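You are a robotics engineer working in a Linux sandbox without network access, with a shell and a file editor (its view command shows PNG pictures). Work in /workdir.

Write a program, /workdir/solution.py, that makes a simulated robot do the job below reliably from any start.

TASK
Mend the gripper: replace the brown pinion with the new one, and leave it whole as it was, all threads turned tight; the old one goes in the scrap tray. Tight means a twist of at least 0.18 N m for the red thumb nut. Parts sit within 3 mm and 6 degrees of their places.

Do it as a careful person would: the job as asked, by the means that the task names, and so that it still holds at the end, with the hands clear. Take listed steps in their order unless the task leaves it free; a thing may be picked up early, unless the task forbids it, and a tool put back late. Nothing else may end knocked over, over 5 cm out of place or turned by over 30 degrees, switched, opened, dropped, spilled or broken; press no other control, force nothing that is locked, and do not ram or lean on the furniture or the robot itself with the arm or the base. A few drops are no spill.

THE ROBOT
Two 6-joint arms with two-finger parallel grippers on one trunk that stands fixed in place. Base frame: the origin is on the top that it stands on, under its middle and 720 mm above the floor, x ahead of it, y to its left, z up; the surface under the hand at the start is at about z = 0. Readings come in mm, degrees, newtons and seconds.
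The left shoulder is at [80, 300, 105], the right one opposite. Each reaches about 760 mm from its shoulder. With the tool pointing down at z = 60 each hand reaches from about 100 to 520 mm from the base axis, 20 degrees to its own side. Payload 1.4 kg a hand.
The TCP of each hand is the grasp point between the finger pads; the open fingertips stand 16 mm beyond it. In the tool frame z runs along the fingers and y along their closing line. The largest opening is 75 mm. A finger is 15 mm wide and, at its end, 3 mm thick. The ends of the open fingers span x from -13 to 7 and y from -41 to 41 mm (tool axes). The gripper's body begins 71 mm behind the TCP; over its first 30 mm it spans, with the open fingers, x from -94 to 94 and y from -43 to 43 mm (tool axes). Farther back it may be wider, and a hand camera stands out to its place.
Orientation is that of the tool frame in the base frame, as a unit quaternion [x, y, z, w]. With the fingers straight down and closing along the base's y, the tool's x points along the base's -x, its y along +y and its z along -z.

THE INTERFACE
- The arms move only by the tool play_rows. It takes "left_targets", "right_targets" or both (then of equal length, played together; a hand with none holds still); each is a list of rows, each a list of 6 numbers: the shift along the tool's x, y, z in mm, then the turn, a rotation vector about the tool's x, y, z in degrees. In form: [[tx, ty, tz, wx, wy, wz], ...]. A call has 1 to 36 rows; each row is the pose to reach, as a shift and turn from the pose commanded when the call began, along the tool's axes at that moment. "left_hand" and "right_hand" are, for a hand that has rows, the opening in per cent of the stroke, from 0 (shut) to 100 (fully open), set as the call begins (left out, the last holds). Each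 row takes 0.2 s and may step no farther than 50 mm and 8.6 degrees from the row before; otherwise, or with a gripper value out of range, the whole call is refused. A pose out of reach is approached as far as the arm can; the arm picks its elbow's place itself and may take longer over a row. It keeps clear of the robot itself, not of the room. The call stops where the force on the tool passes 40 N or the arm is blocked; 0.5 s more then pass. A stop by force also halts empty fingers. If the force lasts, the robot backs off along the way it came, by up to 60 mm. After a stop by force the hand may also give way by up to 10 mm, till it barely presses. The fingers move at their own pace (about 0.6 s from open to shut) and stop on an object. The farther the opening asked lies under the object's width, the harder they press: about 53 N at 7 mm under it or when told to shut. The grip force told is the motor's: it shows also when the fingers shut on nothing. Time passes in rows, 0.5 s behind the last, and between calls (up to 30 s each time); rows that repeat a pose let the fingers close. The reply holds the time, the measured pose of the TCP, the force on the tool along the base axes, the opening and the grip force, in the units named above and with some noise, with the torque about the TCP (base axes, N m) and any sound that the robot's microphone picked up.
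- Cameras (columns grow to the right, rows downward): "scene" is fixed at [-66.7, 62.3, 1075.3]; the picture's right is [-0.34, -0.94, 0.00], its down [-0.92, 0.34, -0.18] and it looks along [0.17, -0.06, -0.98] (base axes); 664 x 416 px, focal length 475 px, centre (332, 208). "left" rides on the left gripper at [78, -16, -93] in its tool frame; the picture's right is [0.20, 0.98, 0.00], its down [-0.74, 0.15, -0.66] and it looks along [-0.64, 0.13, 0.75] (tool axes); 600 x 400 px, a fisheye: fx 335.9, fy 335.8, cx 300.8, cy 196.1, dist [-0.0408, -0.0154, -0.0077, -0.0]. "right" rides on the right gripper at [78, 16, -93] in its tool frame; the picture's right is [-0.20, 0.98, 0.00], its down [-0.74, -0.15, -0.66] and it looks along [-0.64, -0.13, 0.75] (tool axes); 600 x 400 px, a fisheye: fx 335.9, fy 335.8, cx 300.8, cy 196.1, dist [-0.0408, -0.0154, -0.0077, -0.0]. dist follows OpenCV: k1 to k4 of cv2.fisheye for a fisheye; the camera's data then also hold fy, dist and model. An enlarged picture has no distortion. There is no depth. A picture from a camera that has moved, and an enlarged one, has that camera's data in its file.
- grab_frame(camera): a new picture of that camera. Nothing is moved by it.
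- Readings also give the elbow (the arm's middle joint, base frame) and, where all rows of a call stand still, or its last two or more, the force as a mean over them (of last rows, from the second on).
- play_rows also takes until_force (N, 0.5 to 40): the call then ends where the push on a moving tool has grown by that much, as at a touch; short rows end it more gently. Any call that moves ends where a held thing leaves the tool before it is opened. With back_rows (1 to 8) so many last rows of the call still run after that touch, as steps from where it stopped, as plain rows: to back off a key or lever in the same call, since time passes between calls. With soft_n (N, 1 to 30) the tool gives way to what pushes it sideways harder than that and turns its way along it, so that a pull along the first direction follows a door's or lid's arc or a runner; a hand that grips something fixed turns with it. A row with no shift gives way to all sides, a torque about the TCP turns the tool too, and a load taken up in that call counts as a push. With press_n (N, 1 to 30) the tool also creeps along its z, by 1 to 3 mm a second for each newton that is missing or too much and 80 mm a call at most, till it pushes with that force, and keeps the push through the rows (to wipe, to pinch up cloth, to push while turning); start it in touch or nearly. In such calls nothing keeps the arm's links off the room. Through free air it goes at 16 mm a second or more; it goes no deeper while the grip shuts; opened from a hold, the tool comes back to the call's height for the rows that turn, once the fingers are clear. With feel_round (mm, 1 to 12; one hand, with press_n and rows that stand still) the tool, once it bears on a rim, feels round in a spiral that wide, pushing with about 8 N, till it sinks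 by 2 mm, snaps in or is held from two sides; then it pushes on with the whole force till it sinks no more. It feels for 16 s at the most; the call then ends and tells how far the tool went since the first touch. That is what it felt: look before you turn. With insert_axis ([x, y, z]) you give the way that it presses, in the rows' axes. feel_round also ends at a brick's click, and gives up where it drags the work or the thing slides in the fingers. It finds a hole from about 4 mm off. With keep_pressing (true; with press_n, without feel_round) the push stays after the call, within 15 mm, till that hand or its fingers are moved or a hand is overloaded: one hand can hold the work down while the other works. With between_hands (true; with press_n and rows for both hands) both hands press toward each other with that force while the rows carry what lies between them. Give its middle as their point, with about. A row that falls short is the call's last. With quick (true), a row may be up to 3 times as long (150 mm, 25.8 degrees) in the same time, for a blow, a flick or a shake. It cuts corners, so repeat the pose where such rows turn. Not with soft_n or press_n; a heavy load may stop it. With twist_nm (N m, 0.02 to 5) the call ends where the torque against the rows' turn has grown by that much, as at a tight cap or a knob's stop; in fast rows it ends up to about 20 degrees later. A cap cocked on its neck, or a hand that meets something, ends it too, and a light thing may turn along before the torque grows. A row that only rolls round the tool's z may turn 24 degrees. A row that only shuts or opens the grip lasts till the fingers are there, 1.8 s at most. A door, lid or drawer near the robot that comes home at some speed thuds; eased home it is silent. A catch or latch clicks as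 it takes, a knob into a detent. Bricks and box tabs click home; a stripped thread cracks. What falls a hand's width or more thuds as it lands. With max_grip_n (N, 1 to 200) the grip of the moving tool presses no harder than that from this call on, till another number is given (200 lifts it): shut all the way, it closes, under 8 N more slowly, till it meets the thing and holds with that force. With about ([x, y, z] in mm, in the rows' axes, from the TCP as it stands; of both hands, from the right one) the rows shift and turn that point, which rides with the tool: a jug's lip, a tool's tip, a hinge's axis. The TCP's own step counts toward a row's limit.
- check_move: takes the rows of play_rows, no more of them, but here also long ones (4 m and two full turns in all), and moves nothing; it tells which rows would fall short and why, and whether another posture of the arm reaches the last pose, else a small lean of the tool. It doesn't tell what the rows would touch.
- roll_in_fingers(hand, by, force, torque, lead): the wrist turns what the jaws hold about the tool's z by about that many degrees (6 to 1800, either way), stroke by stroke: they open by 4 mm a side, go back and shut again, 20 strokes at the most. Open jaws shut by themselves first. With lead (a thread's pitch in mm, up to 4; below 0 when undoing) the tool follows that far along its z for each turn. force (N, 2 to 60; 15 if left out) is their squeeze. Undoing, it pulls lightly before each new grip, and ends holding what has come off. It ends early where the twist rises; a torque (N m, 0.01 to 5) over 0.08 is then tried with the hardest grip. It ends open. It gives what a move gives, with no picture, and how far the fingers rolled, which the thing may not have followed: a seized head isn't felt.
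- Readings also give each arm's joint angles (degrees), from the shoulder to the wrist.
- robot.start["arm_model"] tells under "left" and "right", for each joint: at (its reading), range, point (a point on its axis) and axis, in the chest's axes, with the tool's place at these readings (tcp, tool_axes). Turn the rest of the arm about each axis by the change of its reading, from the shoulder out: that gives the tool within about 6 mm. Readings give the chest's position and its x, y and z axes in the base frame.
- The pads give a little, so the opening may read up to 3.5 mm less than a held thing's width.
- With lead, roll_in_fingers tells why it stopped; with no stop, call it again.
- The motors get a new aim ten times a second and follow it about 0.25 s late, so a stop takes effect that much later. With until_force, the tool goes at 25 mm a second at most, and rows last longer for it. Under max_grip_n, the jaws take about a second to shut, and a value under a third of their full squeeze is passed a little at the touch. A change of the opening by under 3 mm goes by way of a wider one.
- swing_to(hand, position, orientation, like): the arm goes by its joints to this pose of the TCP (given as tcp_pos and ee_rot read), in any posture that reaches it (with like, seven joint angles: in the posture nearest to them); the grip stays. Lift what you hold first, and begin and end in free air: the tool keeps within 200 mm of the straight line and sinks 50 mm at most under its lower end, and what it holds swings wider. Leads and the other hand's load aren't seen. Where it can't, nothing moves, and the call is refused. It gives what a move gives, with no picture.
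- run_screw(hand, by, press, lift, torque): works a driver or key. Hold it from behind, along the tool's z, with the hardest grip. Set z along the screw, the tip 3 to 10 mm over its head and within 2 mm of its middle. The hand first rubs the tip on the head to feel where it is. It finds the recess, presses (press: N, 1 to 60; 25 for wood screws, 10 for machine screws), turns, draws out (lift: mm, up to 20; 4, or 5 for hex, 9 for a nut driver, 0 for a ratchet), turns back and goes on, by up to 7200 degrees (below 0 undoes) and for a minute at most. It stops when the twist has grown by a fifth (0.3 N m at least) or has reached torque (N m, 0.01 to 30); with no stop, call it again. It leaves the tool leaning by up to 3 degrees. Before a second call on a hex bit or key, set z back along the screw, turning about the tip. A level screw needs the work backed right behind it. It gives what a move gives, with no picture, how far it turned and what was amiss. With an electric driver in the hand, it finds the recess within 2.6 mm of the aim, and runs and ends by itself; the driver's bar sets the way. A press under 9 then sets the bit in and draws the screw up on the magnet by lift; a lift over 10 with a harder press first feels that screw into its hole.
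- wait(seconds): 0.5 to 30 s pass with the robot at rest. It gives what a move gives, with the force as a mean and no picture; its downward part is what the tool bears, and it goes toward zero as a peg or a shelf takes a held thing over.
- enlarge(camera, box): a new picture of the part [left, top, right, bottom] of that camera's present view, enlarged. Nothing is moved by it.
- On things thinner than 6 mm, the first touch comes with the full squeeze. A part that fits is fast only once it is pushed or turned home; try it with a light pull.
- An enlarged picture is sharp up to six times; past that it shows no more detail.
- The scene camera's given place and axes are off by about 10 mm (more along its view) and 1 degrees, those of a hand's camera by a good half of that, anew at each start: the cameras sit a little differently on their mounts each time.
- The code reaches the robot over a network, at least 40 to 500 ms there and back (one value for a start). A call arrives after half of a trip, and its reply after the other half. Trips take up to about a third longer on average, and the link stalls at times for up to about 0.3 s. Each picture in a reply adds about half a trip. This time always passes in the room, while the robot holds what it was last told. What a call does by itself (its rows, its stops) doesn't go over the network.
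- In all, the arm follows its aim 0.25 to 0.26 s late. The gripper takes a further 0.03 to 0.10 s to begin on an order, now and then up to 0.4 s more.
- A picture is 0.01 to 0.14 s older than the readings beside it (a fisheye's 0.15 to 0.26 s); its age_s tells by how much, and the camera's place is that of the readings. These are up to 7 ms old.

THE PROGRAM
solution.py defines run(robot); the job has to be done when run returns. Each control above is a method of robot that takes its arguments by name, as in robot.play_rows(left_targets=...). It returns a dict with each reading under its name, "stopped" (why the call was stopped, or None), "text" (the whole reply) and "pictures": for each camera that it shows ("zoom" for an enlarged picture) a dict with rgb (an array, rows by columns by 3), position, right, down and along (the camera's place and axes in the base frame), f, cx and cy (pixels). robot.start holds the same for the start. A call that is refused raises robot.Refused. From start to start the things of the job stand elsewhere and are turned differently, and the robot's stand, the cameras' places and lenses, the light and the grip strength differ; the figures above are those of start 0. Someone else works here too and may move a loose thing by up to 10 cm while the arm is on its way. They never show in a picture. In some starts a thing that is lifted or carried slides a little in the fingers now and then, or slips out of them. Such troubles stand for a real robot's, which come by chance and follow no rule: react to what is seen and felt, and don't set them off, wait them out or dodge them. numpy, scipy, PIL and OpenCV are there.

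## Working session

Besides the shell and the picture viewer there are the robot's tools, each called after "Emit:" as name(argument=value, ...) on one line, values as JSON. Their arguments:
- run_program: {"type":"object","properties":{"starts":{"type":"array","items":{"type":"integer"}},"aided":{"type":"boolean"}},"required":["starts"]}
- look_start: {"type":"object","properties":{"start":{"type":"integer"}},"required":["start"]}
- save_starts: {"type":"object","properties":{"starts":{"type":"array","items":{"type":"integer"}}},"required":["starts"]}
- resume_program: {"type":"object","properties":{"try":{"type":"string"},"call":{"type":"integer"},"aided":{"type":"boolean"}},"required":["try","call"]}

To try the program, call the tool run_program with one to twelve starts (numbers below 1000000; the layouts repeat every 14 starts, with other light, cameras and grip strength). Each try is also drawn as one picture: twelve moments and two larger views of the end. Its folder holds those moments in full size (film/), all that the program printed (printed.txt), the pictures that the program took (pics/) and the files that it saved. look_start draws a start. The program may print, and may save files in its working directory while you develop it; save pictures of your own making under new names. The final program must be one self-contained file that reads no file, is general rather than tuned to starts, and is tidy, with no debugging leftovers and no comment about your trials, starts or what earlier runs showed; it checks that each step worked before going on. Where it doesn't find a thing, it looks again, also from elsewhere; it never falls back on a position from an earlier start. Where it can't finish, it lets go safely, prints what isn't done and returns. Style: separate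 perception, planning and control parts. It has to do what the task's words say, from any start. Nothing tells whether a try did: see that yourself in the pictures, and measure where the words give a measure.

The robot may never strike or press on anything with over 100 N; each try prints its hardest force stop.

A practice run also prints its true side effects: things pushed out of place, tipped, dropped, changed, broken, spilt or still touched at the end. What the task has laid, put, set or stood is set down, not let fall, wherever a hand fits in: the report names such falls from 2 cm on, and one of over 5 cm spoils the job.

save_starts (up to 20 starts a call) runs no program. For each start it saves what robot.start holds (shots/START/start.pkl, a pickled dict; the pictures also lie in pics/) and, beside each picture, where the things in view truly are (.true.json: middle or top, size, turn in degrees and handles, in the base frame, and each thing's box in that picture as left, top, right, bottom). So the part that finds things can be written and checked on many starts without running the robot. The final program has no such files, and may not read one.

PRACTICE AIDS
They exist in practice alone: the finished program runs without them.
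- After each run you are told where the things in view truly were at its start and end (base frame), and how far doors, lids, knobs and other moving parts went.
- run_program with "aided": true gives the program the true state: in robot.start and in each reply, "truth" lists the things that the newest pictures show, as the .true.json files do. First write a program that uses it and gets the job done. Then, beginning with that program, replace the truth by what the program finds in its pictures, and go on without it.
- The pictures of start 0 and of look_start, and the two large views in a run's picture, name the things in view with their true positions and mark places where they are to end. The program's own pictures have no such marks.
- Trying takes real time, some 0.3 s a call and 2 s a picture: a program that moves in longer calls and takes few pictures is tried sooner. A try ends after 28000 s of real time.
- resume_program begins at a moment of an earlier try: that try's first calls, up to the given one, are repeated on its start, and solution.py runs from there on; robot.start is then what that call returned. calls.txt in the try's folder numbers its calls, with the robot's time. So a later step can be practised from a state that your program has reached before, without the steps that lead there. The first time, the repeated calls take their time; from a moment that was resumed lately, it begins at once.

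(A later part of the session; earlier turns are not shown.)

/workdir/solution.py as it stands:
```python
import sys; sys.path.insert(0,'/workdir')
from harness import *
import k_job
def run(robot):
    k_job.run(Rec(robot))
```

```bash
cd /workdir; cat src/j_screwing.py src/k_job.py
```

```text
from i_handling import *  # DEV


# =============================================================================
# Control: the thumb nuts
# =============================================================================

class Screwer:
    """Turns a nut by strokes of the whole hand round the nut's axis."""

    THREAD = 6.0        # the nut is free this high over its seat; it rises by 1 mm a turn
    LOWEST = 92.4       # height of the tool at which the fingertips clear the jaws
    OPENING = 38.0
    LIGHT, FIRM = 3.0, 27.0     # N on the nut: to keep it on its thread, and the gripper from turning along
    SLANT = 0.3         # of the firm push, so that it aims between the gripper's feet
    TIGHT = 0.31        # N m as read, of which up to 0.1 is the joints' friction

    def __init__(self, handler, nut):
        self.handler, self.nut = handler, nut
        self.arm, self.eye, self.site = handler.arm, handler.eye, handler.site
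        self.low = self.high = None     # the headings between which the hand can turn
        self.rise = 0.0                 # of the nut over its seat

    @property
    def axis(self):
        return (self.site.body.pose @ self.nut.seat)[:3, 3]

    @property
    def heading(self):
        bearing = self.arm.chain.bearing(self.axis)
        return bearing + wrap(heading_of(self.arm.tool) - bearing)

    @property
    def push(self):
        return self.FIRM * (self.site.body.pose[:3, :3] @ (-self.SLANT * np.sign(self.nut.seat[0, 3]), 0, -1))

    def tool_at(self, heading, lift=0.0):
        x, y, z = self.axis
        return hand_at(x, y, z + max(self.LOWEST - COVER_TOP, NUT.grips[0][2, 3] + self.rise) + lift, heading)

    def set_rise(self, rise):
        self.rise = float(np.clip(rise, 0, self.THREAD))
        self.nut.fitted = flat(z=self.rise) @ self.nut.seat

    def measure(self):
        """See where the gripper stands, and how high the nut over its seat."""
        if not (self.eye.track_body(self.nut) and self.eye.measure_fitted(self.nut)):
            raise Setback("the nut doesn't show on its stud")
        return self.nut.fitted[2, 3] - COVER_TOP

    def find_sweep(self):
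        self.low, self.high = self.handler.planner.sweep_of(self.axis, self.LOWEST, self.push)
        note('   sweep', self.low, self.high, 'bearing %.0f' % self.arm.chain.bearing(self.axis))  # DEV
        if self.high - self.low < NUT.period:
            raise Setback("the hand has no room to turn the nut")

    def surround(self):
        """Bring the open fingers down round the nut."""
        handler, nut = self.handler, self.nut
        handler.approach(self.site.body, lambda: nut.seat @ handler.grip_in_body(nut), NUT.opening)
        self.set_rise(self.measure())
        self.find_sweep()
        self.arm.move(self.tool_at(self.heading, 12), 10)
        self.arm.move(self.tool_at(self.heading), 4)

    def arc(self, angle, step, lift=0.0):
        """Joint readings for a turn of the hand round the nut."""
        path, start = [self.arm.joints], self.heading
        count = int(abs(angle) / step) + 1
        for share in np.arange(1, count + 1) / count:
            path.append(self.arm.joints_for(self.tool_at(start + angle * share, lift * share), path[-1]))
            if path[-1] is None:
                raise Setback("a pose was out of reach")
        return path[1:]

    def take_hold(self, heading, force=30, look=False):
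        """Open, go round to a heading and grip the nut again."""
        arm = self.arm
        if arm.opening < self.OPENING - 3:
            arm.grip(self.OPENING)
        if look:
            self.eye.track_body(self.nut)
        arm.follow(self.arc(heading - self.heading, 14), quick=True)
        note('   hold', difference(self.tool_at(self.heading), arm.tool))  # DEV
        arm.settle(self.tool_at(self.heading), across=1.0, height=1.2, turn=1.0, tries=2)
        arm.grip(0, force)
        if abs(arm.opening - NUT.width) > 3:
            raise Setback("the fingers missed the nut")

    def stroke(self, angle):
        """Turn the held nut anticlockwise by an angle."""
        arm = self.arm
        path = self.arc(angle, 12, np.clip(self.rise + angle / 360, 0, self.THREAD) - self.rise)
        aims = [aim + arm.lean_on(joints, np.array([0, 0, -self.LIGHT])) for joints, aim in zip(path, arm.leads(path))]
        arm.play_aims(aims + aims[-1:], free=False, quick=True)
        self.set_rise(self.rise + angle / 360)
        note('   stroke %.0f rise %.2f' % (angle, self.rise), difference(self.tool_at(self.heading), arm.tool), 'w %.1f tw %.2f' % (arm.opening, arm.twist), 't', arm.reply['time'], tstr(arm.robot.truth))  # DEV

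    def run(self, turns):
        """Turn the nut anticlockwise, in strokes of whole lobes, and keep hold of it."""
        lobes, most = round(abs(turns) * 360 / NUT.period), int((self.high - self.low) / NUT.period)
        count = int(np.ceil(lobes / most))
        for number in range(count):
            angle = np.sign(turns) * NUT.period * ((lobes + number) // count)
            self.take_hold((self.low + self.high - angle) / 2, look=number % 3 == 2)
            self.stroke(angle)

    def press_round(self, steps):
        """Turn the held nut in steps while pressing the gripper onto the bench over its feet; yields each twist."""
        arm = self.arm
        start, joints, turned = arm.tool, arm.joints, 0.0
        for number, step in enumerate(steps):
            turned, last = turned + step, joints
            joints = arm.joints_for(pose(start[:3, 3]) @ flat(yaw=turned) @ pose(-start[:3, 3]) @ start, last)
            lead = arm.friction * np.clip((joints - last) / 0.1, -1, 1)
            press = arm.lean_on(joints, self.push)
            if number == 0:
                arm.play_aims([last + press * share for share in (0.25, 0.5, 0.75, 1)], free=False)
            arm.play_aims([joints + lead + press] * 2, free=False)
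            note('   press %.0f twist %.2f j6 lead %.2f' % (turned, arm.twist, arm.aim[5] - arm.joints[5]), arm.force, arm.reply[arm.side + '_ft_torque'], difference(start, arm.tool)[:5], tstr(arm.robot.truth))  # DEV
            yield arm.twist

    def ease_off(self):
        arm = self.arm
        arm.play_aims([arm.aim + (arm.joints - arm.aim) * share for share in (0.3, 0.6, 0.85, 1)], free=False)

    # ---- off

    def unscrew(self):
        """Run the nut off its stud and lift it."""
        self.surround()
        if self.rise < 1.2:
            self.set_rise(0)
            self.take_hold(max(self.low, self.heading - 20), 60)
            list(self.press_round([15, 15, 15]))
            self.ease_off()
            self.set_rise(45 / 360)
        self.run(self.THREAD - self.rise + 0.2)
        for _ in range(8):
            if self.comes_off():
                return
            self.run(0.6)
        raise Setback("the nut doesn't come off")

    def comes_off(self):
        """Lift the nut a little, and further only if the gripper stays behind."""
        arm, nut, body = self.arm, self.nut, self.site.body
        start, before = arm.tool, body.pose
        self.handler.take(nut)
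        for lift in (4, 6, 8):
            if arm.tool[2, 3] - start[2, 3] < 3:
                arm.move(pose((0, 0, lift)) @ start, 1.5, free=False)
        lifted = arm.tool[2, 3] - start[2, 3]
        stays = self.eye.track_body() and self.axis[2] - (before @ nut.seat)[2, 3] < 1.5
        note('   lifted %.1f' % lifted, stays, tstr(arm.robot.truth))  # DEV
        if not stays or lifted < 2.5:
            arm.move(start, 1.5, free=False)
            body.pose, nut.in_hand = before, None
            self.set_rise(self.THREAD)
            return False
        arm.move(pose((0, 0, 14)) @ start, 4)
        self.handler.check_held(nut)
        return True

    # ---- on

    def start(self):
        """Set the held nut on its stud and screw it on."""
        nut = self.nut
        turn = yaw_of(inverse(nut.seat) @ self.handler.grip_in_body(nut) @ nut.in_hand)
        self.handler.lower_into(nut, flat(z=self.THREAD) @ nut.seat @ flat(yaw=turn))
        nut.in_hand = None
        self.set_rise(self.THREAD)
        self.find_sweep()
        self.stroke(self.low - self.heading)
        self.screw_down()

    def resume(self):
        """Go on with a nut that is on its stud."""
        self.surround()
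        self.screw_down()

    def screw_down(self):
        """Run the nut down its stud and turn it tight."""
        if self.rise > 4:
            self.run(2.8 - self.rise)
            self.arm.grip(self.OPENING)
            if self.measure() > 4.8:
                raise Setback("the nut doesn't take the thread")
        if self.rise > 1:
            self.run(0.8 - self.rise)
        self.tighten()
        self.leave()

    def tighten(self):
        """Turn on step by step till the twist is reached, or stays high for long."""
        spare = max(self.high - self.low - 170, 0)
        first, last = self.high - 0.3 * spare, self.low + 0.7 * spare
        for _ in range(int(1000 / (first - last)) + 1):
            self.take_hold(first, 60, look=True)
            twists = [0.0] * 8

            def steps():
                while self.heading > last + 5:
                    yield -3.5 if max(twists[-2:]) > 0.13 or len(twists) < 10 else -12

            for twist in self.press_round(steps()):
                twists.append(twist)
                if np.mean(twists[-3:]) >= self.TIGHT or min(twists[-8:]) > 0.2:
                    self.ease_off()
                    return self.set_rise(0)
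            self.ease_off()
            self.set_rise(self.rise - (first - last) / 360)
        raise Setback("the nut doesn't get tight")

    def leave(self):
        """Let go, and see from above that the nut is down on its seat."""
        self.arm.grip(self.OPENING + 4)
        self.handler.rise(self.LOWEST + 25, 5)
        self.handler.approach(self.site.body, lambda: self.nut.seat @ self.handler.grip_in_body(self.nut), None)
        if self.measure() > 1.5:
            raise Setback("the nut got tight before it was down")
        self.nut.done = True
from j_screwing import *  # DEV
from harness import checkpoint  # DEV


# =============================================================================
# The job
# =============================================================================

class Job:
    PATIENCE = 6    # setbacks that one step may have

    def __init__(self, robot):
        self.robot, self.site = robot, Site()
        self.handlers = {}
        self.main = self.handler = None     # the hand that does the work, and the one that is out now
        self.scrapper = None                # the hand that reaches the tray

    # ---- getting ready

    def hand(self, side):
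        """One side's handler; the first time, it surveys its side of the bench."""
        if side not in self.handlers:
            self.handlers[side] = Handler(Arm(self.robot, side), self.site)
            self.handlers[side].survey()
            self.site.map_bench(self.handlers[side].sights, self.site.DOUBT if self.main else 0)
        return self.handlers[side]

    def remap(self):
        self.site.bare[:] = False
        for handler in self.handlers.values():
            self.site.map_bench(handler.sights, 0 if handler is self.main else self.site.DOUBT)

    def other_side(self):
        return "left" if self.handler.arm.side == "right" else "right"

    def turn_to(self, side, thing=None):
        """Go on with the hand of that side; if it is to work, it learns its errors on the thing first."""
        if self.handler is not None and self.handler.arm.side != side:
            self.handler.retire()
        self.handler = self.hand(side)
        if thing is not None and not self.handler.calibrated:
            self.handler.calibrate(thing)

    def locate(self, thing):
        """Find a thing in the surveys of one side or both, or else by a search."""
        site = self.site
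        thing.pose = site.spot(thing, self.handler.sights)
        if thing.pose is None:
            side = self.handler.arm.side
            if self.other_side() not in self.handlers:
                self.turn_to(self.other_side())
                self.turn_to(side)
            thing.pose = site.spot(thing, self.handlers[self.other_side()].sights)
        if thing.pose is None:
            self.handler.search(thing)

    def prepare(self, body):
        """Find the things, choose the hand and learn its errors."""
        site = self.site
        if self.main is None:
            self.turn_to("right")
            self.locate(body)
            if body.pose[1, 3] > 0:
                self.turn_to("left")
                found = site.spot(body, self.handler.sights)
                body.pose = body.pose if found is None else found
            self.main = self.scrapper = self.handler
            self.remap()
        self.turn_to(self.main.arm.side, body)
        site.home = body.pose
        self.remap()
        for thing in (site.tray, site.new):
            self.locate(thing)
        self.remap()

    def make_room(self, body):
        """Shift the whole gripper a little if the hand couldn't turn round its nuts."""
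        if self.main.planner.better_place() is not None:
            self.main.shift_body(self.main.planner.better_place)
        body.done = True

    # ---- the parts

    @staticmethod
    def any_grips(part):
        """The grips that serve on the bench, leaning ones too."""
        grips = part.kind.grips[:2] + [flat(yaw=30) @ part.kind.grips[1]] * (part.kind.period == 90)
        return [(0.5 * abs(lean), flat(z=0.07 * abs(lean)) @ grip @ pose((0, 0, 11), (0, lean, 0)) @ flat(z=-11))
                for grip in grips for lean in (0, 15, -15, 30, -30)]

    def fetch(self, part, grips):
        """Pick a part up off the bench: by one of these grips, else by any, else with the other hand."""
        for options in (grips, self.any_grips(part)):
            try:
                return self.handler.pick_up(part, options)
            except OutOfReach:
                pass
        self.turn_to(self.other_side(), part)
        self.handler.pick_up(part, self.any_grips(part))

    def remove(self, part):
        site = self.site
        if part.fitted is not None:
            self.turn_to(self.main.arm.side)
            if part.kind is NUT:
                Screwer(self.main, part).unscrew()
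            else:
                self.main.pull_out(part)
        if part is not site.old:
            return self.handler.put_down(part)
        if part.in_hand is None and not site.in_tray(part.pose[:3, 3], -12):
            self.turn_to(self.scrapper.arm.side, part)
            self.fetch(part, [])
        if part.in_hand is not None:
            try:
                self.handler.scrap(part)
            except OutOfReach:
                self.handler.put_down(part, shared=True)
                self.turn_to(self.other_side(), part)
                self.scrapper = self.handler
                return
        part.done = True

    def replace(self, part):
        main = self.main
        if part.in_hand is None:
            self.turn_to(main.arm.side)
        if part.pose is not None:
            self.fetch(part, [(0, main.grip_in_body(part))])
        elif part.fitted is not None and part.kind is NUT:
            return Screwer(main, part).resume()
        elif part.fitted is not None and not main.sits_right(part):
            main.pull_out(part)
        if part.in_hand is not None:
            if self.handler is not main or not main.holds_well(part):
                return self.handler.put_down(part, shared=self.handler is not main)
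            if part.kind is NUT:
                return Screwer(main, part).start()
            main.fit_in(part)
        part.done = True

    def put_back(self, body):
        """Slide the gripper back to where it stood."""
        self.turn_to(self.main.arm.side)
        self.main.shift_body(lambda: self.site.home)
        self.site.home = None

    # ---- the order of work

    def steps_left(self):
        """What is still to do, in order: a description, a function and the thing to call it with."""
        site, steps = self.site, []
        if site.tray.pose is None or (site.new.pose is None and not site.body.done):
            steps.append(("find the gripper, the new pinion and the tray", self.prepare, site.body))
        if not site.body.done:
            steps.append(("make room round the gripper", self.make_room, site.body))
        if not site.old.done:
            steps += [(f"take out the {part.name}", self.remove, part) for part in (*site.nuts, site.cover, *site.jaws)
                      if part.pose is None]
            steps.append((f"take the {site.old.name} to the tray", self.remove, site.old))
        steps += [(f"put in the {part.name}", self.replace, part)
                  for part in (site.new, *site.jaws[::-1], site.cover, *site.nuts[::-1]) if not part.done]
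        if not steps and site.home is not None:
            if distance(site.home, site.body.pose) > 35 or abs(yaw_of(inverse(site.home) @ site.body.pose)) > 20:
                steps.append(("slide the gripper back to its place", self.put_back, site.body))
        return steps

    def recover(self, thing):
        """Get the hand clear after a setback, and see again where the part in work is."""
        if self.handler is not None:
            self.handler.get_clear()
        if thing is not self.site.body and thing.in_hand is None:
            self.handler.find_again(thing)

    def work(self):
        """Do step after step; a step that fails, or leads nowhere, is tried again a few times."""
        tries, troubled, last_trouble = {}, None, "it led nowhere"
        while steps := self.steps_left():
            description, action, thing = troubled or steps[0]
            checkpoint(self, description)  # DEV
            tries[thing, action] = tries.get((thing, action), 0) + 1
            if tries[thing, action] > 2 * self.PATIENCE:
                raise Setback(f"could not {description}: {last_trouble}")
            try:
                if troubled:
                    self.recover(thing)
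                    troubled = None
                else:
                    action(thing)
            except (Setback, self.robot.Refused) as trouble:
                note('!! setback', description, '|', trouble, '|', tstr(self.robot.truth, None))  # DEV
                troubled, last_trouble = (description, action, thing), trouble

    def wind_up(self):
        """Put down what is still held, and take the hand out of the way."""
        handler = self.handler
        for attempt in (handler.get_clear, lambda: self.site.held and handler.put_down(self.site.held), handler.go_aloft):
            try:
                attempt()
            except (Setback, self.robot.Refused):
                pass


def run(robot):
    job = Job(robot)
    try:
        job.work()
        print("The gripper is mended, and the brown pinion is in the scrap tray.")
    except Setback as trouble:
        print(f"Stopped: {trouble}.")
        print("Not done:", "; ".join(description for description, _, _ in job.steps_left()))
    if job.handler is not None:
        job.wind_up()
```

```bash
cd /workdir; cat harness.py mkdev.py show.py; ls runs/025_start20 | head -50
```

```text
import os; os.environ["OPENBLAS_NUM_THREADS"]="1"
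import sys,pickle,time
sys.path.insert(0,'/workdir/src')
import numpy as np
np.set_printoptions(precision=2,suppress=True,linewidth=200)
def note(*a):
    with open('log.txt','a') as f: print(*a,file=f)
class Rec:
    """records every call (for offline study) and counts them"""
    def __init__(s,robot,n=0): s._r=robot;s.start=robot.start;s.Refused=robot.Refused;s.n=n;s.last=robot.start;s.truth=robot.start.get('truth');s.seen={}
    def __getattr__(s,k):
        if k.startswith('_'): raise AttributeError(k)
        f=getattr(s._r,k)
        def g(**a):
            s.n+=1
            r=f(**a);s.last=r if 'time' in r else s.last
            if 'truth' in r: s.truth=r['truth']
            ex=[x for x in r['text'].split('\n') if not x.startswith(('left_','right_','chest','left joints','right joints','time:','taken')) and 'of its own' not in x]
            if ex or r.get('stopped'): note('   #%d'%s.n,k,r.get('stopped'),ex)
            with open('calls.pkl','ab') as fh: pickle.dump((s.n,k,a,{x:y for x,y in r.items() if x!='pictures'}),fh)
            return r
        return g
    def __getstate__(s): return {'n':s.n}
    def __setstate__(s,d): s.__dict__.update(d)
def thing(truth,name): return [t for t in truth if t['name']==name]
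def tstr(truth,names=('gripper body','red thumb nut')):
    return '; '.join("%s %.0f,%.0f,%.0f y%.0f%s"%(t['name'].split()[-1][:4],*t['centre'],t['yaw'],' t%s'%t['tilt'] if t['tilt'] else '') for t in truth or [] if (t['name'] in names if names else 'centre' in t and t['name']!='leaflet'))
def save(name,obj): pickle.dump(obj,open(name+'.pkl','wb'))
def keep(view,**k):
    view._slopes={};view._edge_maps={}
    with open('views.pkl','ab') as fh: pickle.dump(dict(view=view,**k),fh)
def readall(p):
    out=[]
    with open(p,'rb') as f:
        while True:
            try:
                out.append(pickle.load(f))
                if isinstance(out[-1],dict) and 'view' in out[-1]: out[-1]["view"].forget()
            except EOFError: return out
T0=time.time()
def trace(eye,view,label,items=(),expected=None,**k):
    from a_geometry import six,inverse
    a=eye.arm
    for shape,fit in items:
        note('  #%d %s s%.2f n%d'%(a.robot.n,label,fit.score,fit.count),'' if expected is None else six(inverse(expected)@a.camera@fit.placed))
    import copy;v=copy.copy(view);v.forget()
    if 'sight' in k: k={}
    with open('views.pkl','ab') as fh: pickle.dump(dict(view=v,kind=label,n=a.robot.n,items=[(s,f.placed) for s,f in items],camera=a.camera,mount=a.calibration.mount(),w=a.opening,side=a.side,joints=a.joints,truth=a.robot.truth),fh)
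def checkpoint(job,label):
    r=job.robot
    note('== #%d t%.0f real%.0f cpu%.0f mem%.0f'%(r.n,r.last.get('time',0),time.time()-T0,time.process_time(),__import__('resource').getrusage(0).ru_maxrss/1e3),label,'|',tstr(r.truth,None))
    for s in [s for h in job.handlers.values() for s in h.sights]: s.view.forget()
    for h in job.handlers.values():
        if hasattr(h.eye,'view'): h.eye.view.forget()
    with open('st%d.pkl'%r.n,'wb') as fh: KindPickler(fh).dump(job)
KINDS=('BODY','TRAY','NUT','COVER','JAW','NEW_PINION','OLD_PINION')
class KindPickler(pickle.Pickler):
    def persistent_id(s,o):
        import b_parts
        if isinstance(o,b_parts.Kind): return [k for k in KINDS if getattr(b_parts,k) is o][0]
        if isinstance(o,Rec): return ('robot',o.n)
def restore_job(robot,path):
    import b_parts
    rec=Rec(robot)
    class U(pickle.Unpickler):
        def persistent_load(s,k):
            if isinstance(k,tuple): rec.n=k[1];return rec
            return getattr(b_parts,k)
    return U(open('/workdir/runs/'+path,'rb')).load()
import cv2 as _cv2; _cv2.setNumThreads(1)
import sys
body="    job=restore_job(robot,%r);job.work()"%sys.argv[1] if len(sys.argv)>1 else "    k_job.run(Rec(robot))"
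open('/workdir/solution.py','w').write("import sys; sys.path.insert(0,'/workdir')\nfrom harness import *\nimport k_job\ndef run(robot):\n"+body+"\n")
"show.py RUN n1 n2 ... : overlays of the traced views at these call numbers (a-b for ranges)"
from harness import *
from tools import *
import k_job
want=set()
for a in sys.argv[2:]:
    lo,_,hi=a.partition('-');want|=set(range(int(lo),int(hi or lo)+1))
by={}
with open(f'runs/{sys.argv[1]}/views.pkl','rb') as f:
    while True:
        try: d=pickle.load(f)
        except EOFError: break
        if d['n'] in want: by.setdefault(d['n'],[]).append(d)
ims=[];size=600 if len(by)<=2 else 400 if len(by)<=9 else 300
for n,L in by.items():
    im=overlay(L[0]['view'],[i for d in L for i in d['items']],hand_shape(L[0]['w']).placed(inverse(L[0]['mount'])),gain=1.4) if 0 else overlay(L[0]['view'],[i for d in L for i in d['items']],k_job.hand_shape(L[0]['w']).placed(inverse(L[0]['mount'])),gain=1.4,scale=size/600 if 0 else 1)
    k=size/max(im.shape[:2]);im=cv2.resize(im,None,fx=k,fy=k,interpolation=cv2.INTER_AREA);cv2.putText(im,'%d %s'%(n,L[0]['kind']),(4,14),0,.45,(255,255,0),1);ims.append(im)
sheet(ims,'/tmp/m.png',1200//size)
calls.pkl
calls.txt
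film
film.png
log.txt
pics
printed.txt
solution.py
st0.pkl
st147.pkl
st233.pkl
st267.pkl
st298.pkl
st327.pkl
st362.pkl
st448.pkl
st491.pkl
st538.pkl
st54.pkl
st548.pkl
st554.pkl
st597.pkl
st669.pkl
st673.pkl
st726.pkl
st730.pkl
st787.pkl
st791.pkl
st847.pkl
st851.pkl
st905.pkl
st909.pkl
st965.pkl
st969.pkl
views.pkl
```

```bash
cd /workdir; grep -n "^.*==\|!!" runs/025_start20/log.txt | cut -c1-170
```

```text
1:== #0 t0 real0 cpu1 mem93 find the gripper, the new pinion and the tray | body 181,-101,31 y-30; pini 204,-294,5 y51; jaw 175,-85,52 y-30; jaw 186,-116,52 y150; cove 18
38:== #54 t88 real138 cpu11 mem187 make room round the gripper | body 181,-101,31 y-30; pini 204,-294,5 y51; jaw 175,-85,52 y-30; jaw 186,-116,52 y150; cove 181,-101,53 y
39:== #54 t88 real138 cpu11 mem187 take out the thumb nut | body 181,-101,31 y-30; pini 204,-294,5 y51; jaw 175,-85,52 y-30; jaw 186,-116,52 y150; cove 181,-101,53 y-30; 
88:== #147 t266 real445 cpu20 mem187 take out the thumb nut | body 179,-97,31 y-23; pini 204,-294,5 y51; jaw 173,-83,52 y-23; jaw 186,-113,52 y157; cove 179,-97,53 y-23; 
137:== #233 t425 real675 cpu27 mem187 take out the cover | body 179,-98,31 y-24; pini 204,-294,5 y51; jaw 174,-83,52 y-24; jaw 185,-113,52 y156; cove 179,-98,53 y-25; nut
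152:== #267 t468 real730 cpu30 mem204 take out the jaw | body 179,-98,31 y-24; pini 204,-294,5 y51; jaw 174,-84,52 y-24; jaw 185,-113,52 y156; cove 215,-210,8 y-9; nut 36
167:== #298 t506 real772 cpu33 mem204 take out the jaw | body 179,-98,31 y-24; pini 204,-294,5 y51; jaw 174,-84,52 y-24; jaw 228,-14,24 y-79; cove 215,-210,8 y-9; nut 36,
184:== #327 t545 real816 cpu36 mem204 take the brown pinion to the tray | body 179,-98,31 y-24; pini 204,-294,5 y51; jaw 93,15,24 y-93; jaw 228,-14,24 y-79; cove 215,-210
204:== #362 t587 real868 cpu40 mem204 put in the new pinion | body 180,-99,31 y-24; pini 204,-294,5 y51; jaw 93,15,24 y-93; jaw 228,-14,24 y-79; cove 215,-210,8 y-9; nut 
253:== #448 t684 real986 cpu49 mem204 put in the jaw | body 180,-98,31 y-24; pini 179,-98,33 y65; jaw 93,15,24 y-93; jaw 228,-14,24 y-79; cove 215,-210,8 y-9; nut 36,-117
282:== #491 t738 real1051 cpu55 mem204 put in the jaw | body 180,-98,31 y-24; pini 180,-99,33 y63; jaw 174,-84,52 y-24; jaw 228,-14,24 y-79; cove 215,-210,8 y-9; nut 36,-
311:== #538 t795 real1128 cpu62 mem204 put in the cover | body 180,-98,31 y-24; pini 180,-98,33 y63; jaw 174,-84,52 y-24; jaw 185,-113,52 y156; cove 215,-210,8 y-9; nut 3
318:!! setback put in the cover | the fingers shut to 52 mm on the cover | body 180,-98,31 y-24; pini 180,-98,33 y63; jaw 174,-84,52 y-24; jaw 185,-113,52 y156; cove 215,
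319:== #548 t807 real1140 cpu62 mem204 put in the cover | body 180,-98,31 y-24; pini 180,-98,33 y63; jaw 174,-84,52 y-24; jaw 185,-113,52 y156; cove 215,-210,8 y-9; nut 3
324:== #554 t813 real1147 cpu63 mem204 put in the cover | body 180,-98,31 y-24; pini 180,-98,33 y63; jaw 174,-84,52 y-24; jaw 185,-113,52 y156; cove 215,-210,8 y-9; nut 3
351:== #597 t861 real1217 cpu69 mem204 put in the thumb nut | body 180,-98,31 y-24; pini 180,-98,33 y63; jaw 174,-84,52 y-24; jaw 185,-113,52 y156; cove 179,-98,53 y-25; 
389:!! setback put in the thumb nut | the thumb nut doesn't go in | body 181,-99,31 y-27 t1; pini 181,-99,34 y61 t1; jaw 175,-85,53 y-27 t1; jaw 186,-115,52 y153 t1; cove
390:== #669 t942 real1359 cpu78 mem204 put in the thumb nut | body 181,-99,31 y-27 t1; pini 181,-99,34 y61 t1; jaw 175,-85,53 y-27 t1; jaw 186,-115,52 y153 t1; cove 180,-
391:== #673 t947 real1367 cpu78 mem204 put in the thumb nut | body 181,-99,31 y-27; pini 181,-99,33 y60; jaw 176,-84,52 y-27; jaw 186,-114,52 y153; cove 181,-99,53 y-27; 
422:!! setback put in the thumb nut | the thumb nut doesn't go in | body 181,-100,31 y-28; pini 181,-100,33 y59; jaw 176,-85,52 y-28; jaw 186,-115,52 y152; cove 181,-101,
423:== #726 t1003 real1475 cpu85 mem204 put in the thumb nut | body 181,-100,31 y-28; pini 181,-100,33 y59; jaw 176,-85,52 y-28; jaw 186,-115,52 y152; cove 181,-101,53 y-
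424:== #730 t1008 real1482 cpu85 mem204 put in the thumb nut | body 181,-100,31 y-28; pini 181,-100,33 y59; jaw 176,-85,52 y-28; jaw 186,-115,52 y152; cove 181,-101,53 y-
455:!! setback put in the thumb nut | the thumb nut doesn't go in | body 181,-101,31 y-29; pini 181,-101,33 y59; jaw 177,-86,52 y-29; jaw 186,-117,52 y151; cove 181,-102,
456:== #787 t1066 real1584 cpu91 mem204 put in the thumb nut | body 181,-101,31 y-29; pini 181,-101,33 y59; jaw 177,-86,52 y-29; jaw 186,-117,52 y151; cove 181,-102,53 y-
457:== #791 t1071 real1591 cpu91 mem204 put in the thumb nut | body 181,-101,31 y-29; pini 181,-101,33 y59; jaw 177,-86,52 y-29; jaw 186,-117,52 y151; cove 181,-102,53 y-
488:!! setback put in the thumb nut | the thumb nut doesn't go in | body 182,-102,31 y-30; pini 182,-102,33 y57; jaw 177,-86,52 y-30; jaw 186,-117,52 y150; cove 182,-102,
489:== #847 t1128 real1689 cpu96 mem204 put in the thumb nut | body 182,-102,31 y-30; pini 182,-102,33 y57; jaw 177,-86,52 y-30; jaw 186,-117,52 y150; cove 182,-102,53 y-
490:== #851 t1133 real1696 cpu96 mem204 put in the thumb nut | body 182,-102,31 y-30; pini 182,-102,33 y57; jaw 177,-86,52 y-30; jaw 186,-117,52 y150; cove 182,-102,53 y-
521:!! setback put in the thumb nut | the thumb nut doesn't go in | body 183,-103,32 y-31 t2; pini 183,-103,34 y57 t2; jaw 178,-88,53 y-31 t2; jaw 187,-119,53 y149 t2; co
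522:== #905 t1188 real1788 cpu102 mem204 put in the thumb nut | body 183,-103,32 y-31 t2; pini 183,-103,34 y57 t2; jaw 178,-88,53 y-31 t2; jaw 187,-119,53 y149 t2; cove 1
523:== #909 t1193 real1795 cpu102 mem204 put in the thumb nut | body 184,-102,31 y-32; pini 184,-102,33 y56; jaw 180,-87,52 y-31; jaw 188,-118,52 y148; cove 184,-103,53 y
554:!! setback put in the thumb nut | the thumb nut doesn't go in | body 183,-105,32 y-32 t2; pini 183,-105,34 y56 t2; jaw 179,-90,53 y-32 t2; jaw 187,-121,53 y148 t2; co
555:== #965 t1249 real1907 cpu108 mem204 put in the thumb nut | body 183,-105,32 y-32 t2; pini 183,-105,34 y56 t2; jaw 179,-90,53 y-32 t2; jaw 187,-121,53 y148 t2; cove 1
556:== #969 t1254 real1916 cpu108 mem204 put in the thumb nut | body 184,-105,31 y-33; pini 184,-104,33 y55; jaw 179,-89,52 y-33; jaw 187,-120,52 y147; cove 184,-105,53 y
```

```bash
cd /workdir; sed -n 311,391p runs/025_start20/log.txt | cut -c1-260
```

```text
== #538 t795 real1128 cpu62 mem204 put in the cover | body 180,-98,31 y-24; pini 180,-98,33 y63; jaw 174,-84,52 y-24; jaw 185,-113,52 y156; cove 215,-210,8 y-9; nut 36,-117,16 y-93; nut 158,3,16 y-18; pini 128,153,9 y-73; tray 126,154,14 y-119
   #539 check_move None ['every row is in reach']
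   #540 check_move None ['every row is in reach']
  #544 close cover s0.62 n500 [-2.44  0.82 -0.86 -1.29  0.36 -0.24]
   colour 0.95
   surprise 10
   close_on [ 1.1   0.63 -0.22  0.01 -0.08 -0.13]
!! setback put in the cover | the fingers shut to 52 mm on the cover | body 180,-98,31 y-24; pini 180,-98,33 y63; jaw 174,-84,52 y-24; jaw 185,-113,52 y156; cove 215,-210,8 y-9; nut 36,-117,16 y-93; nut 158,3,16 y-18; pini 128,153,9 y-73; tray 126,154,14 y-119
== #548 t807 real1140 cpu62 mem204 put in the cover | body 180,-98,31 y-24; pini 180,-98,33 y63; jaw 174,-84,52 y-24; jaw 185,-113,52 y156; cove 215,-210,8 y-9; nut 36,-117,16 y-93; nut 158,3,16 y-18; pini 128,153,9 y-73; tray 126,154,14 y-119
   #552 check_move None ['every row is in reach']
  #554 close cover s0.77 n424 [ 2.16  0.13 -0.68  0.35  0.18  0.07]
   colour 0.94
   surprise 1
== #554 t813 real1147 cpu63 mem204 put in the cover | body 180,-98,31 y-24; pini 180,-98,33 y63; jaw 174,-84,52 y-24; jaw 185,-113,52 y156; cove 215,-210,8 y-9; nut 36,-117,16 y-93; nut 158,3,16 y-18; pini 128,153,9 y-73; tray 126,154,14 y-119
   #555 check_move None ['every row is in reach']
   #556 check_move None ['every row is in reach']
  #559 close cover s0.60 n472 [-1.4  -1.69  0.03 -1.84  0.15 -0.46]
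   colour 0.95
   surprise 15
   close_on [ 0.13 -0.23 -0.72 -0.06  0.01 -0.18]
  #567 held cover s0.59 n446 [-2.28  0.26  1.79  0.8   0.08  0.23]
   #568 check_move None ['every row is in reach']
  #571 close gripper s0.66 n750 [ 1.3   0.01 -0.24  0.5   0.21  0.34]
   colour 0.60
   surprise 46
  #572 held cover s0.59 n436 [-0.02  0.01 -0.03  0.75 -0.09 -0.04]
  #575 track s0.65 n272 [-0.97 -0.39 -0.05 -0.24 -0.19 -0.01]
  #575 held cover s0.64 n466 [ 0.17  0.03  0.23 -1.2  -0.08 -0.05]
   settled 6 [-0.45  0.32  0.32  0.12  0.14  0.4 ]
   sink [-0.32 -0.12 -0.5   0.    0.2   0.22] [ 0.1 -0.5 -0.9] body 180,-98,31 y-24; pini 180,-98,33 y63; jaw 174,-84,52 y-24; jaw 185,-113,52 y156; cove 179,-98,79 y-25; nut 36,-117,16 y-93; nut 158,3,16 y-18
  #584 track s0.59 n262 [-0.4  -0.05  0.03 -0.11 -0.07  0.02]
  #584 held cover s0.59 n467 [-0.06 -0.05 -0.04  0.2   0.05  0.07]
   settled 3 [-0.24 -0.08  0.15  0.16 -0.03  0.24]
   sink [ 0.29 -0.05  1.68  0.2  -0.1   0.06] [0.5 1.  1.1] body 180,-98,31 y-24; pini 180,-98,33 y63; jaw 174,-84,52 y-24; jaw 185,-113,52 y156; cove 179,-98,62 y-25 t1; nut 36,-117,16 y-93; nut 158,3,16 y-18
   sink [ 0.17  0.18  0.39  0.17 -0.02  0.11] [ 1.9  2.1 -0.6] body 180,-98,31 y-24; pini 180,-98,33 y63; jaw 174,-84,52 y-24; jaw 185,-113,52 y156; cove 179,-98,61 y-25; nut 36,-117,16 y-93; nut 158,3,16 y-18
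   sink [ 0.1  -0.02  1.68 -0.03  0.11  0.16] [ 0.3  0.8 -0.9] body 180,-98,31 y-24; pini 180,-98,33 y63; jaw 174,-84,52 y-24; jaw 185,-113,52 y156; cove 179,-98,55 y-25; nut 36,-117,16 y-93; nut 158,3,16 y-18
   sink [ 0.19  0.22 -0.16 -0.05  0.16  0.09] [-0.4 -0.3  1.8] body 180,-98,31 y-24; pini 180,-98,33 y63; jaw 174,-84,52 y-24; jaw 185,-113,52 y156; cove 179,-98,54 y-25; nut 36,-117,16 y-93; nut 158,3,16 y-18
   sink [ 0.1   0.13 -2.86 -0.07  0.17  0.1 ] [0.6 0.3 3.8] body 180,-98,31 y-24; pini 180,-98,33 y63; jaw 174,-84,52 y-24; jaw 185,-113,52 y156; cove 179,-98,53 y-25; nut 36,-117,16 y-93; nut 158,3,16 y-18
  #597 track s0.61 n339 [-0.49  0.28  0.25 -0.02  0.05 -0.14]
  #597 fitted cover s0.61 n478 [-0.05  0.31 -1.68  2.07  0.44 -0.19]
== #597 t861 real1217 cpu69 mem204 put in the thumb nut | body 180,-98,31 y-24; pini 180,-98,33 y63; jaw 174,-84,52 y-24; jaw 185,-113,52 y156; cove 179,-98,53 y-25; nut 36,-117,16 y-93; nut 158,3,16 y-18; pini 128,153,9 y-73; tray 126,154,14 y-119
   #598 check_move None ['every row is in reach']
   #599 check_move None ['every row is in reach']
  #602 close thumb nut s0.79 n199 [-0.48  2.06 -1.98  0.22 -0.28  0.98]
   colour 0.91
   surprise 3
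   close_on [-0.26 -0.35 -0.62  0.   -0.07 -0.02]
  #609 held thumb nut s0.60 n237 [-2.26 -2.58  2.91  0.21  1.53 -1.49]
   #610 check_move None ['every row is in reach']
   #611 check_move None ['every row is in reach']
  #615 close gripper s0.67 n685 [ 2.15  0.1   1.36 -1.27 -0.32  0.15]
   colour 0.87
   surprise 57
  #616 held thumb nut s0.63 n240 [ 0.26  0.01  0.18 -0.14 -0.33 -0.05]
  #619 track s0.64 n713 [-0.21 -1.47 -0.92 -1.05 -0.46  0.08]
  #619 held thumb nut s0.91 n73 [ 0.09 -0.1   0.14 -0.23  0.1  -0.06]
   settled 6 [-0.9  -0.87  0.01 -0.04  0.29  0.12]
   sink [-0.62 -0.78 -3.26 -0.07  0.24 -0.09] [1.9 3.5 5.1] body 180,-99,31 y-25 t1; pini 180,-99,34 y62 t1; jaw 174,-84,53 y-25 t1; jaw 186,-114,52 y155 t1; cove 180,-99,54 y-25 t1; nut 36,-117,16 y-93; nut 232,-124,75 y-73 t1
  #628 track s0.66 n738 [ 0.12 -1.02  0.99 -1.32 -0.1  -0.71]
  #628 held thumb nut s0.94 n72 [-0.66 -0.13 -0.45  0.35  0.93 -2.61]
   settled 6 [ 0.42  0.11  0.23  0.18 -0.09 -0.07]
   sink [ 0.5   0.36 -3.59 -0.08  0.07 -0.03] [3.3 3.2 5.6] body 180,-99,31 y-25; pini 180,-99,33 y62; jaw 174,-84,52 y-26; jaw 186,-114,52 y155; cove 180,-99,53 y-25; nut 36,-117,16 y-93; nut 231,-126,77 y-74 t5
  #637 track s0.63 n729 [-0.97  0.17 -1.24  0.44  0.32 -0.19]
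  #637 held thumb nut s0.91 n70 [-0.06 -1.13 -0.06 -1.63 -0.27 -2.53]
   settled 6 [-1.27 -0.28  0.73 -0.21  0.43  0.03]
   sink [-0.77 -0.53 -3.24 -0.31  0.38 -0.05] [2.5 2.  6. ] body 180,-99,31 y-26; pini 180,-99,33 y62; jaw 174,-84,52 y-26; jaw 186,-114,52 y155; cove 180,-99,53 y-26; nut 36,-117,16 y-93; nut 232,-125,76 y-72 t6
  #646 track s0.66 n733 [ 0.58  0.93 -0.24  0.16  0.03 -0.03]
  #646 held thumb nut s0.93 n67 [-0.57 -1.09 -0.08 -2.28  1.1  -0.18]
   settled 4 [ 0.18  0.05 -0.66 -0.03 -0.22  0.11]
   sink [-0.78  0.5  -4.44 -0.09 -0.01  0.23] [4.  2.6 7.9] body 180,-99,31 y-26; pini 180,-99,33 y62; jaw 174,-84,52 y-26; jaw 186,-114,52 y155; cove 180,-99,53 y-26; nut 36,-117,16 y-93; nut 232,-127,77 y-72 t3
  #653 track s0.66 n760 [-0.25  0.74 -0.01  0.18  0.07 -0.06]
  #653 held thumb nut s0.90 n68 [ 0.07 -0.1   0.08 -0.22 -0.05 -0.06]
   settled 6 [ 1.33  0.45 -0.51  0.08 -0.48 -0.24]
   sink [ 0.96  0.83 -4.67  0.08 -0.39 -0.1 ] [3.1 2.7 8.1] body 180,-99,31 y-26; pini 180,-99,33 y62; jaw 174,-84,52 y-26; jaw 186,-114,52 y155; cove 180,-99,53 y-26; nut 36,-117,16 y-93; nut 229,-129,77 y-72 t3
  #662 track s0.67 n766 [-0.98 -0.99 -0.13 -0.08  0.13  0.  ]
  #662 held thumb nut s0.87 n70 [ 0.07 -0.06  0.03 -0.15 -0.14  0.1 ]
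   settled 6 [-0.37  0.4   0.65  0.29 -0.23  0.15]
   sink [-0.63  0.26 -3.39 -0.04  0.14  0.1 ] [2.6 2.7 5.5] body 181,-99,31 y-27 t1; pini 181,-99,34 y61 t1; jaw 175,-85,53 y-27 t1; jaw 186,-115,52 y153 t1; cove 180,-100,54 y-27 t1; nut 36,-117,16 y-93; nut 232,-126,76 y-73 t1
!! setback put in the thumb nut | the thumb nut doesn't go in | body 181,-99,31 y-27 t1; pini 181,-99,34 y61 t1; jaw 175,-85,53 y-27 t1; jaw 186,-115,52 y153 t1; cove 180,-100,54 y-27 t1; nut 36,-117,16 y-93; nut 232,-126,76 y-73 t1; pini 128,153,9 y-73; tray 
== #669 t942 real1359 cpu78 mem204 put in the thumb nut | body 181,-99,31 y-27 t1; pini 181,-99,34 y61 t1; jaw 175,-85,53 y-27 t1; jaw 186,-115,52 y153 t1; cove 180,-100,54 y-27 t1; nut 36,-117,16 y-93; nut 232,-126,76 y-73 t1; pini 128,153,9 y-73; tray 126,15
== #673 t947 real1367 cpu78 mem204 put in the thumb nut | body 181,-99,31 y-27; pini 181,-99,33 y60; jaw 176,-84,52 y-27; jaw 186,-114,52 y153; cove 181,-99,53 y-27; nut 36,-117,16 y-93; nut 233,-125,97 y-72 t1; pini 128,153,9 y-73; tray 126,154,14 y-119
```

```bash
cd /workdir; python show.py 025_start20 597 602 609 615 619 628; for s in 14 17 18 19 20 21 22 23 24 25 40; do echo "-- $s"; awk '/^==/{st=$0} /held thumb nut/{ if (st ~ /put in the thumb/ && !seen[st]++) print }' runs/025_start$s/log.txt | head -3 | cut -c1-100; done
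```

```text
-- 14
  #526 held thumb nut s0.63 n232 [ 0.21 -0.78 -0.25  0.14 -0.77 -0.41]
  #653 held thumb nut s0.63 n227 [-0.2   0.42 -0.   -0.07 -1.02 -0.02]
-- 17
  #498 held thumb nut s0.59 n258 [-0.21 -0.11  0.33 -0.55  0.72  0.3 ]
  #625 held thumb nut s0.58 n249 [ 0.08  0.07  0.01 -0.07  0.23 -1.42]
-- 18
  #541 held thumb nut s0.61 n237 [ 1.2   0.65 -0.16  0.58 -0.3   0.99]
  #676 held thumb nut s0.58 n244 [-0.76  0.25 -0.59  0.9   0.29  1.  ]
-- 19
  #587 held thumb nut s0.61 n241 [-1.07  1.29  1.09  0.66  0.4  -0.35]
  #727 held thumb nut s0.61 n248 [-0.18  0.4  -0.27  0.54  0.67  1.04]
-- 20
  #609 held thumb nut s0.60 n237 [-2.26 -2.58  2.91  0.21  1.53 -1.49]
  #678 held thumb nut s0.62 n220 [-0.26  0.58 -0.12  1.37  0.31 -0.19]
  #735 held thumb nut s0.63 n217 [ 0.03 -0.01 -0.14 -0.03 -0.27 -0.02]
-- 21
  #562 held thumb nut s0.65 n240 [-1.29  0.03 -0.12 -0.61  0.16  1.24]
  #737 held thumb nut s0.60 n234 [-0.8   0.13 -0.41 -0.5   0.19  0.32]
-- 22
  #551 held thumb nut s0.63 n237 [-0.24 -0.49  0.31 -0.71  0.18 -1.85]
  #680 held thumb nut s0.62 n238 [-0.1   0.36 -0.38 -0.51  1.04 -0.33]
-- 23
  #641 held thumb nut s0.66 n225 [-1.31  0.55 -0.38  0.09  0.87  1.48]
-- 24
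  #519 held thumb nut s0.61 n229 [ 0.13 -0.49  0.28  0.28  0.18 -0.72]
  #646 held thumb nut s0.63 n230 [-0.62 -0.13 -0.01  0.72  0.16  1.11]
-- 25
  #582 held thumb nut s0.66 n220 [-0.09 -1.48 -0.19 -0.61  0.34 -0.02]
-- 40
  #586 held thumb nut s0.60 n228 [-0.36 -0.76  0.08 -0.64  0.52 -0.65]
  #721 held thumb nut s0.58 n248 [-0.64  0.1  -0.27 -0.71  0.28  0.14]
```

View /tmp/m.png

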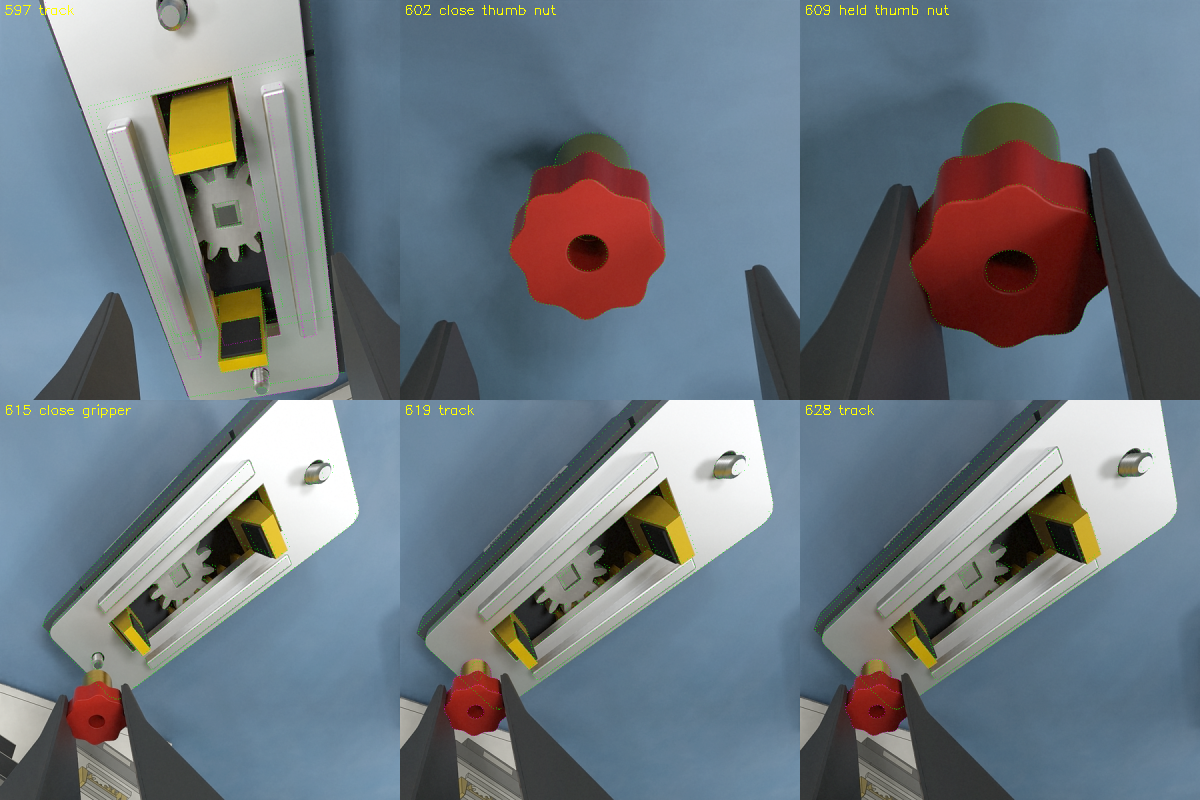

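```bash
cd /workdir; cat tools.py; python show.py 025_start20 544 559
```

```text
import sys; sys.path.insert(0,'/workdir/src')
from scipy.optimize import least_squares
import pickle, cv2, numpy as np
from a_geometry import *
from c_view import *
from PIL import Image
np.set_printoptions(precision=2,suppress=True,linewidth=160)
def overlay(view,items,screen=None,scale=1,spacing=4.0,gain=1.0):
    im=np.clip(255*(view.rgb/255.)**(1/gain),0,255).astype(np.uint8)
    im=cv2.resize(im,None,fx=scale,fy=scale,interpolation=cv2.INTER_CUBIC)
    cols=[(0,255,0),(255,0,255),(0,255,255),(255,255,0),(255,128,0)]
    for k,(shape,T) in enumerate(items):
        _,_,p,t=visible_edges(view,shape,T,screen,spacing)
        for u in (view.project(apply(T,p))+.5)*scale-.5:
            im[int(round(u[1])),int(round(u[0]))]=cols[k%5]
            if scale>1: cv2.circle(im,(int(round(u[0])),int(round(u[1]))),1,cols[k%5],-1)
    return im
def sheet(ims,out='/tmp/m.png',cols=3):
    w=max(i.shape[1] for i in ims);h=max(i.shape[0] for i in ims)
    W=np.zeros((h*((len(ims)+cols-1)//cols),w*min(cols,len(ims)),3),np.uint8)
    for j,im in enumerate(ims): W[h*(j//cols):h*(j//cols)+im.shape[0],w*(j%cols):w*(j%cols)+im.shape[1]]=im
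    Image.fromarray(W).save(out)
def rectify(view,T,z,xr,yr,s=6,grid=5,gain=1.0,plane='xy'):
    xs=np.arange(xr[0],xr[1],1/s);ys=np.arange(yr[1],yr[0],-1/s)
    X,Y=np.meshgrid(xs,ys);Z=np.full_like(X,z)
    P={'xy':np.stack([X,Y,Z],-1),'xz':np.stack([X,Z,Y],-1),'yz':np.stack([Z,X,Y],-1)}[plane]
    uv=view.project(apply(T,P)).astype(np.float32)
    im=cv2.remap(view.rgb,uv,None,cv2.INTER_CUBIC)
    im=np.clip(255*(im/255.)**(1/gain),0,255).astype(np.uint8)
    if grid:
        for x in np.arange(np.ceil(xr[0]/grid)*grid,xr[1],grid):
            for y in np.arange(np.ceil(yr[0]/grid)*grid,yr[1],grid):
                u=(int(round((x-xr[0])*s)),int(round((yr[1]-y)*s)));cv2.circle(im,u,1 if (x%(2*grid) or y%(2*grid)) else 2,(0,255,0),-1)
            if x%(2*grid)==0: cv2.putText(im,f'{x:.0f}',(int((x-xr[0])*s)-8,12),0,.4,(255,255,0),1)
        for y in np.arange(np.ceil(yr[0]/grid)*grid,yr[1],grid):
            if y%(2*grid)==0: cv2.putText(im,f'{y:.0f}',(0,int((yr[1]-y)*s)+4),0,.4,(255,255,0),1)
    return im
def load(run):
    L=pickle.load(open(f'/workdir/runs/{run}/log.pkl','rb'));out=[];last=None
    for l in L:
        if l['kind']=='move': last=l['r']
        else:
            v=View(list(l['r']['pictures'].values())[0]);v.reading=last;v.truth=l['r'].get('truth');out.append(v)
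    return out
def tpose(truth,name,k=0):
    t=[t for t in truth if t['name']==name][k];return flat(t['centre'][0],t['centre'][1],0,t['yaw'])
def fit_dims(build,P,free,obs,reaches=(8,6,4,3,2,2),fixed_pose=(),verbose=True,prior=3.0):
    """build(P)->dict name->Shape ; obs: list of [view,name,T,screen]; refines P[free] and every T"""
    P=dict(P);P0=dict(P)
    nud=[unsix(r*0.01) for r in np.eye(6)]
    for reach in reaches:
        S=build(P);Sd=[build({**P,k:P[k]+0.01}) for k in free]
        n=len(free)+6*len(obs);rows=[];offs=[];tr=[]
        for j,(v,name,T,scr) in enumerate(obs):
            idx,sh,p,t=visible_edges(v,S[name],T,scr,4.0)
            px,nm=edge_normals(v,T,p,t);o,w=edge_pull(v,px,nm,reach,1.2)
            J=np.zeros((len(p),n))
            for a,s in enumerate(Sd): J[:,a]=((v.project(apply(T,s[name].points(idx,sh)[0]))-px)*nm).sum(1)/.01
            if j not in fixed_pose:
                for a in range(6): J[:,len(free)+6*j+a]=((v.project(apply(T@nud[a],p))-px)*nm).sum(1)/.01
            rows.append(J);offs.append(o);tr.append(w)
        J=np.vstack(rows);o=np.concatenate(offs);w0=np.concatenate(tr);x=np.zeros(n)
        K=np.diag([1/(prior.get(k,3) if isinstance(prior,dict) else prior)**2 for k in free]+[1/10**2]*6*len(obs));st=np.r_[[P[k]-P0[k] for k in free],np.zeros(6*len(obs))]
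        for _ in range(5):
            w=w0/(1+((o-J@x)/(.3*reach))**2)/4;H=J.T@(J*w[:,None])+K;x=np.linalg.solve(H,J.T@(w*o)-K@st)
        for a,k in enumerate(free):P[k]+=x[a]
        for j in range(len(obs)):obs[j][2]=obs[j][2]@unsix(x[len(free)+6*j:][:6])
    sd=np.sqrt(np.diag(np.linalg.inv(H)))
    if verbose: print(' '.join(f'{k}={P[k]:.2f}±{sd[a]:.2f}' for a,k in enumerate(free)),'| score %.2f rms %.2f'%(w0.mean(),np.sqrt((w*(o-J@x)**2).sum()/w.sum())))
    return P
def nutinit(v,T):
    r=v.rgb.astype(int);m=((r[...,0]>2.0*r[...,1])&(r[...,0]>70)).astype(np.uint8)
    n,lab,st,cen=cv2.connectedComponentsWithStats(m);k=np.argsort(-st[1:,4])[:2]+1
    best=None
    for o in (k,k[::-1]):
        f=lambda x:np.r_[(v.project(apply(T@unsix(x),[[58,0,82],[-58,0,82]]))-cen[o]).ravel(),x*[.1,.1,.1,1,1,.3]]
        rr=least_squares(f,np.zeros(6))
        if best is None or rr.cost<best.cost:best=rr
    return T@unsix(best.x)
```

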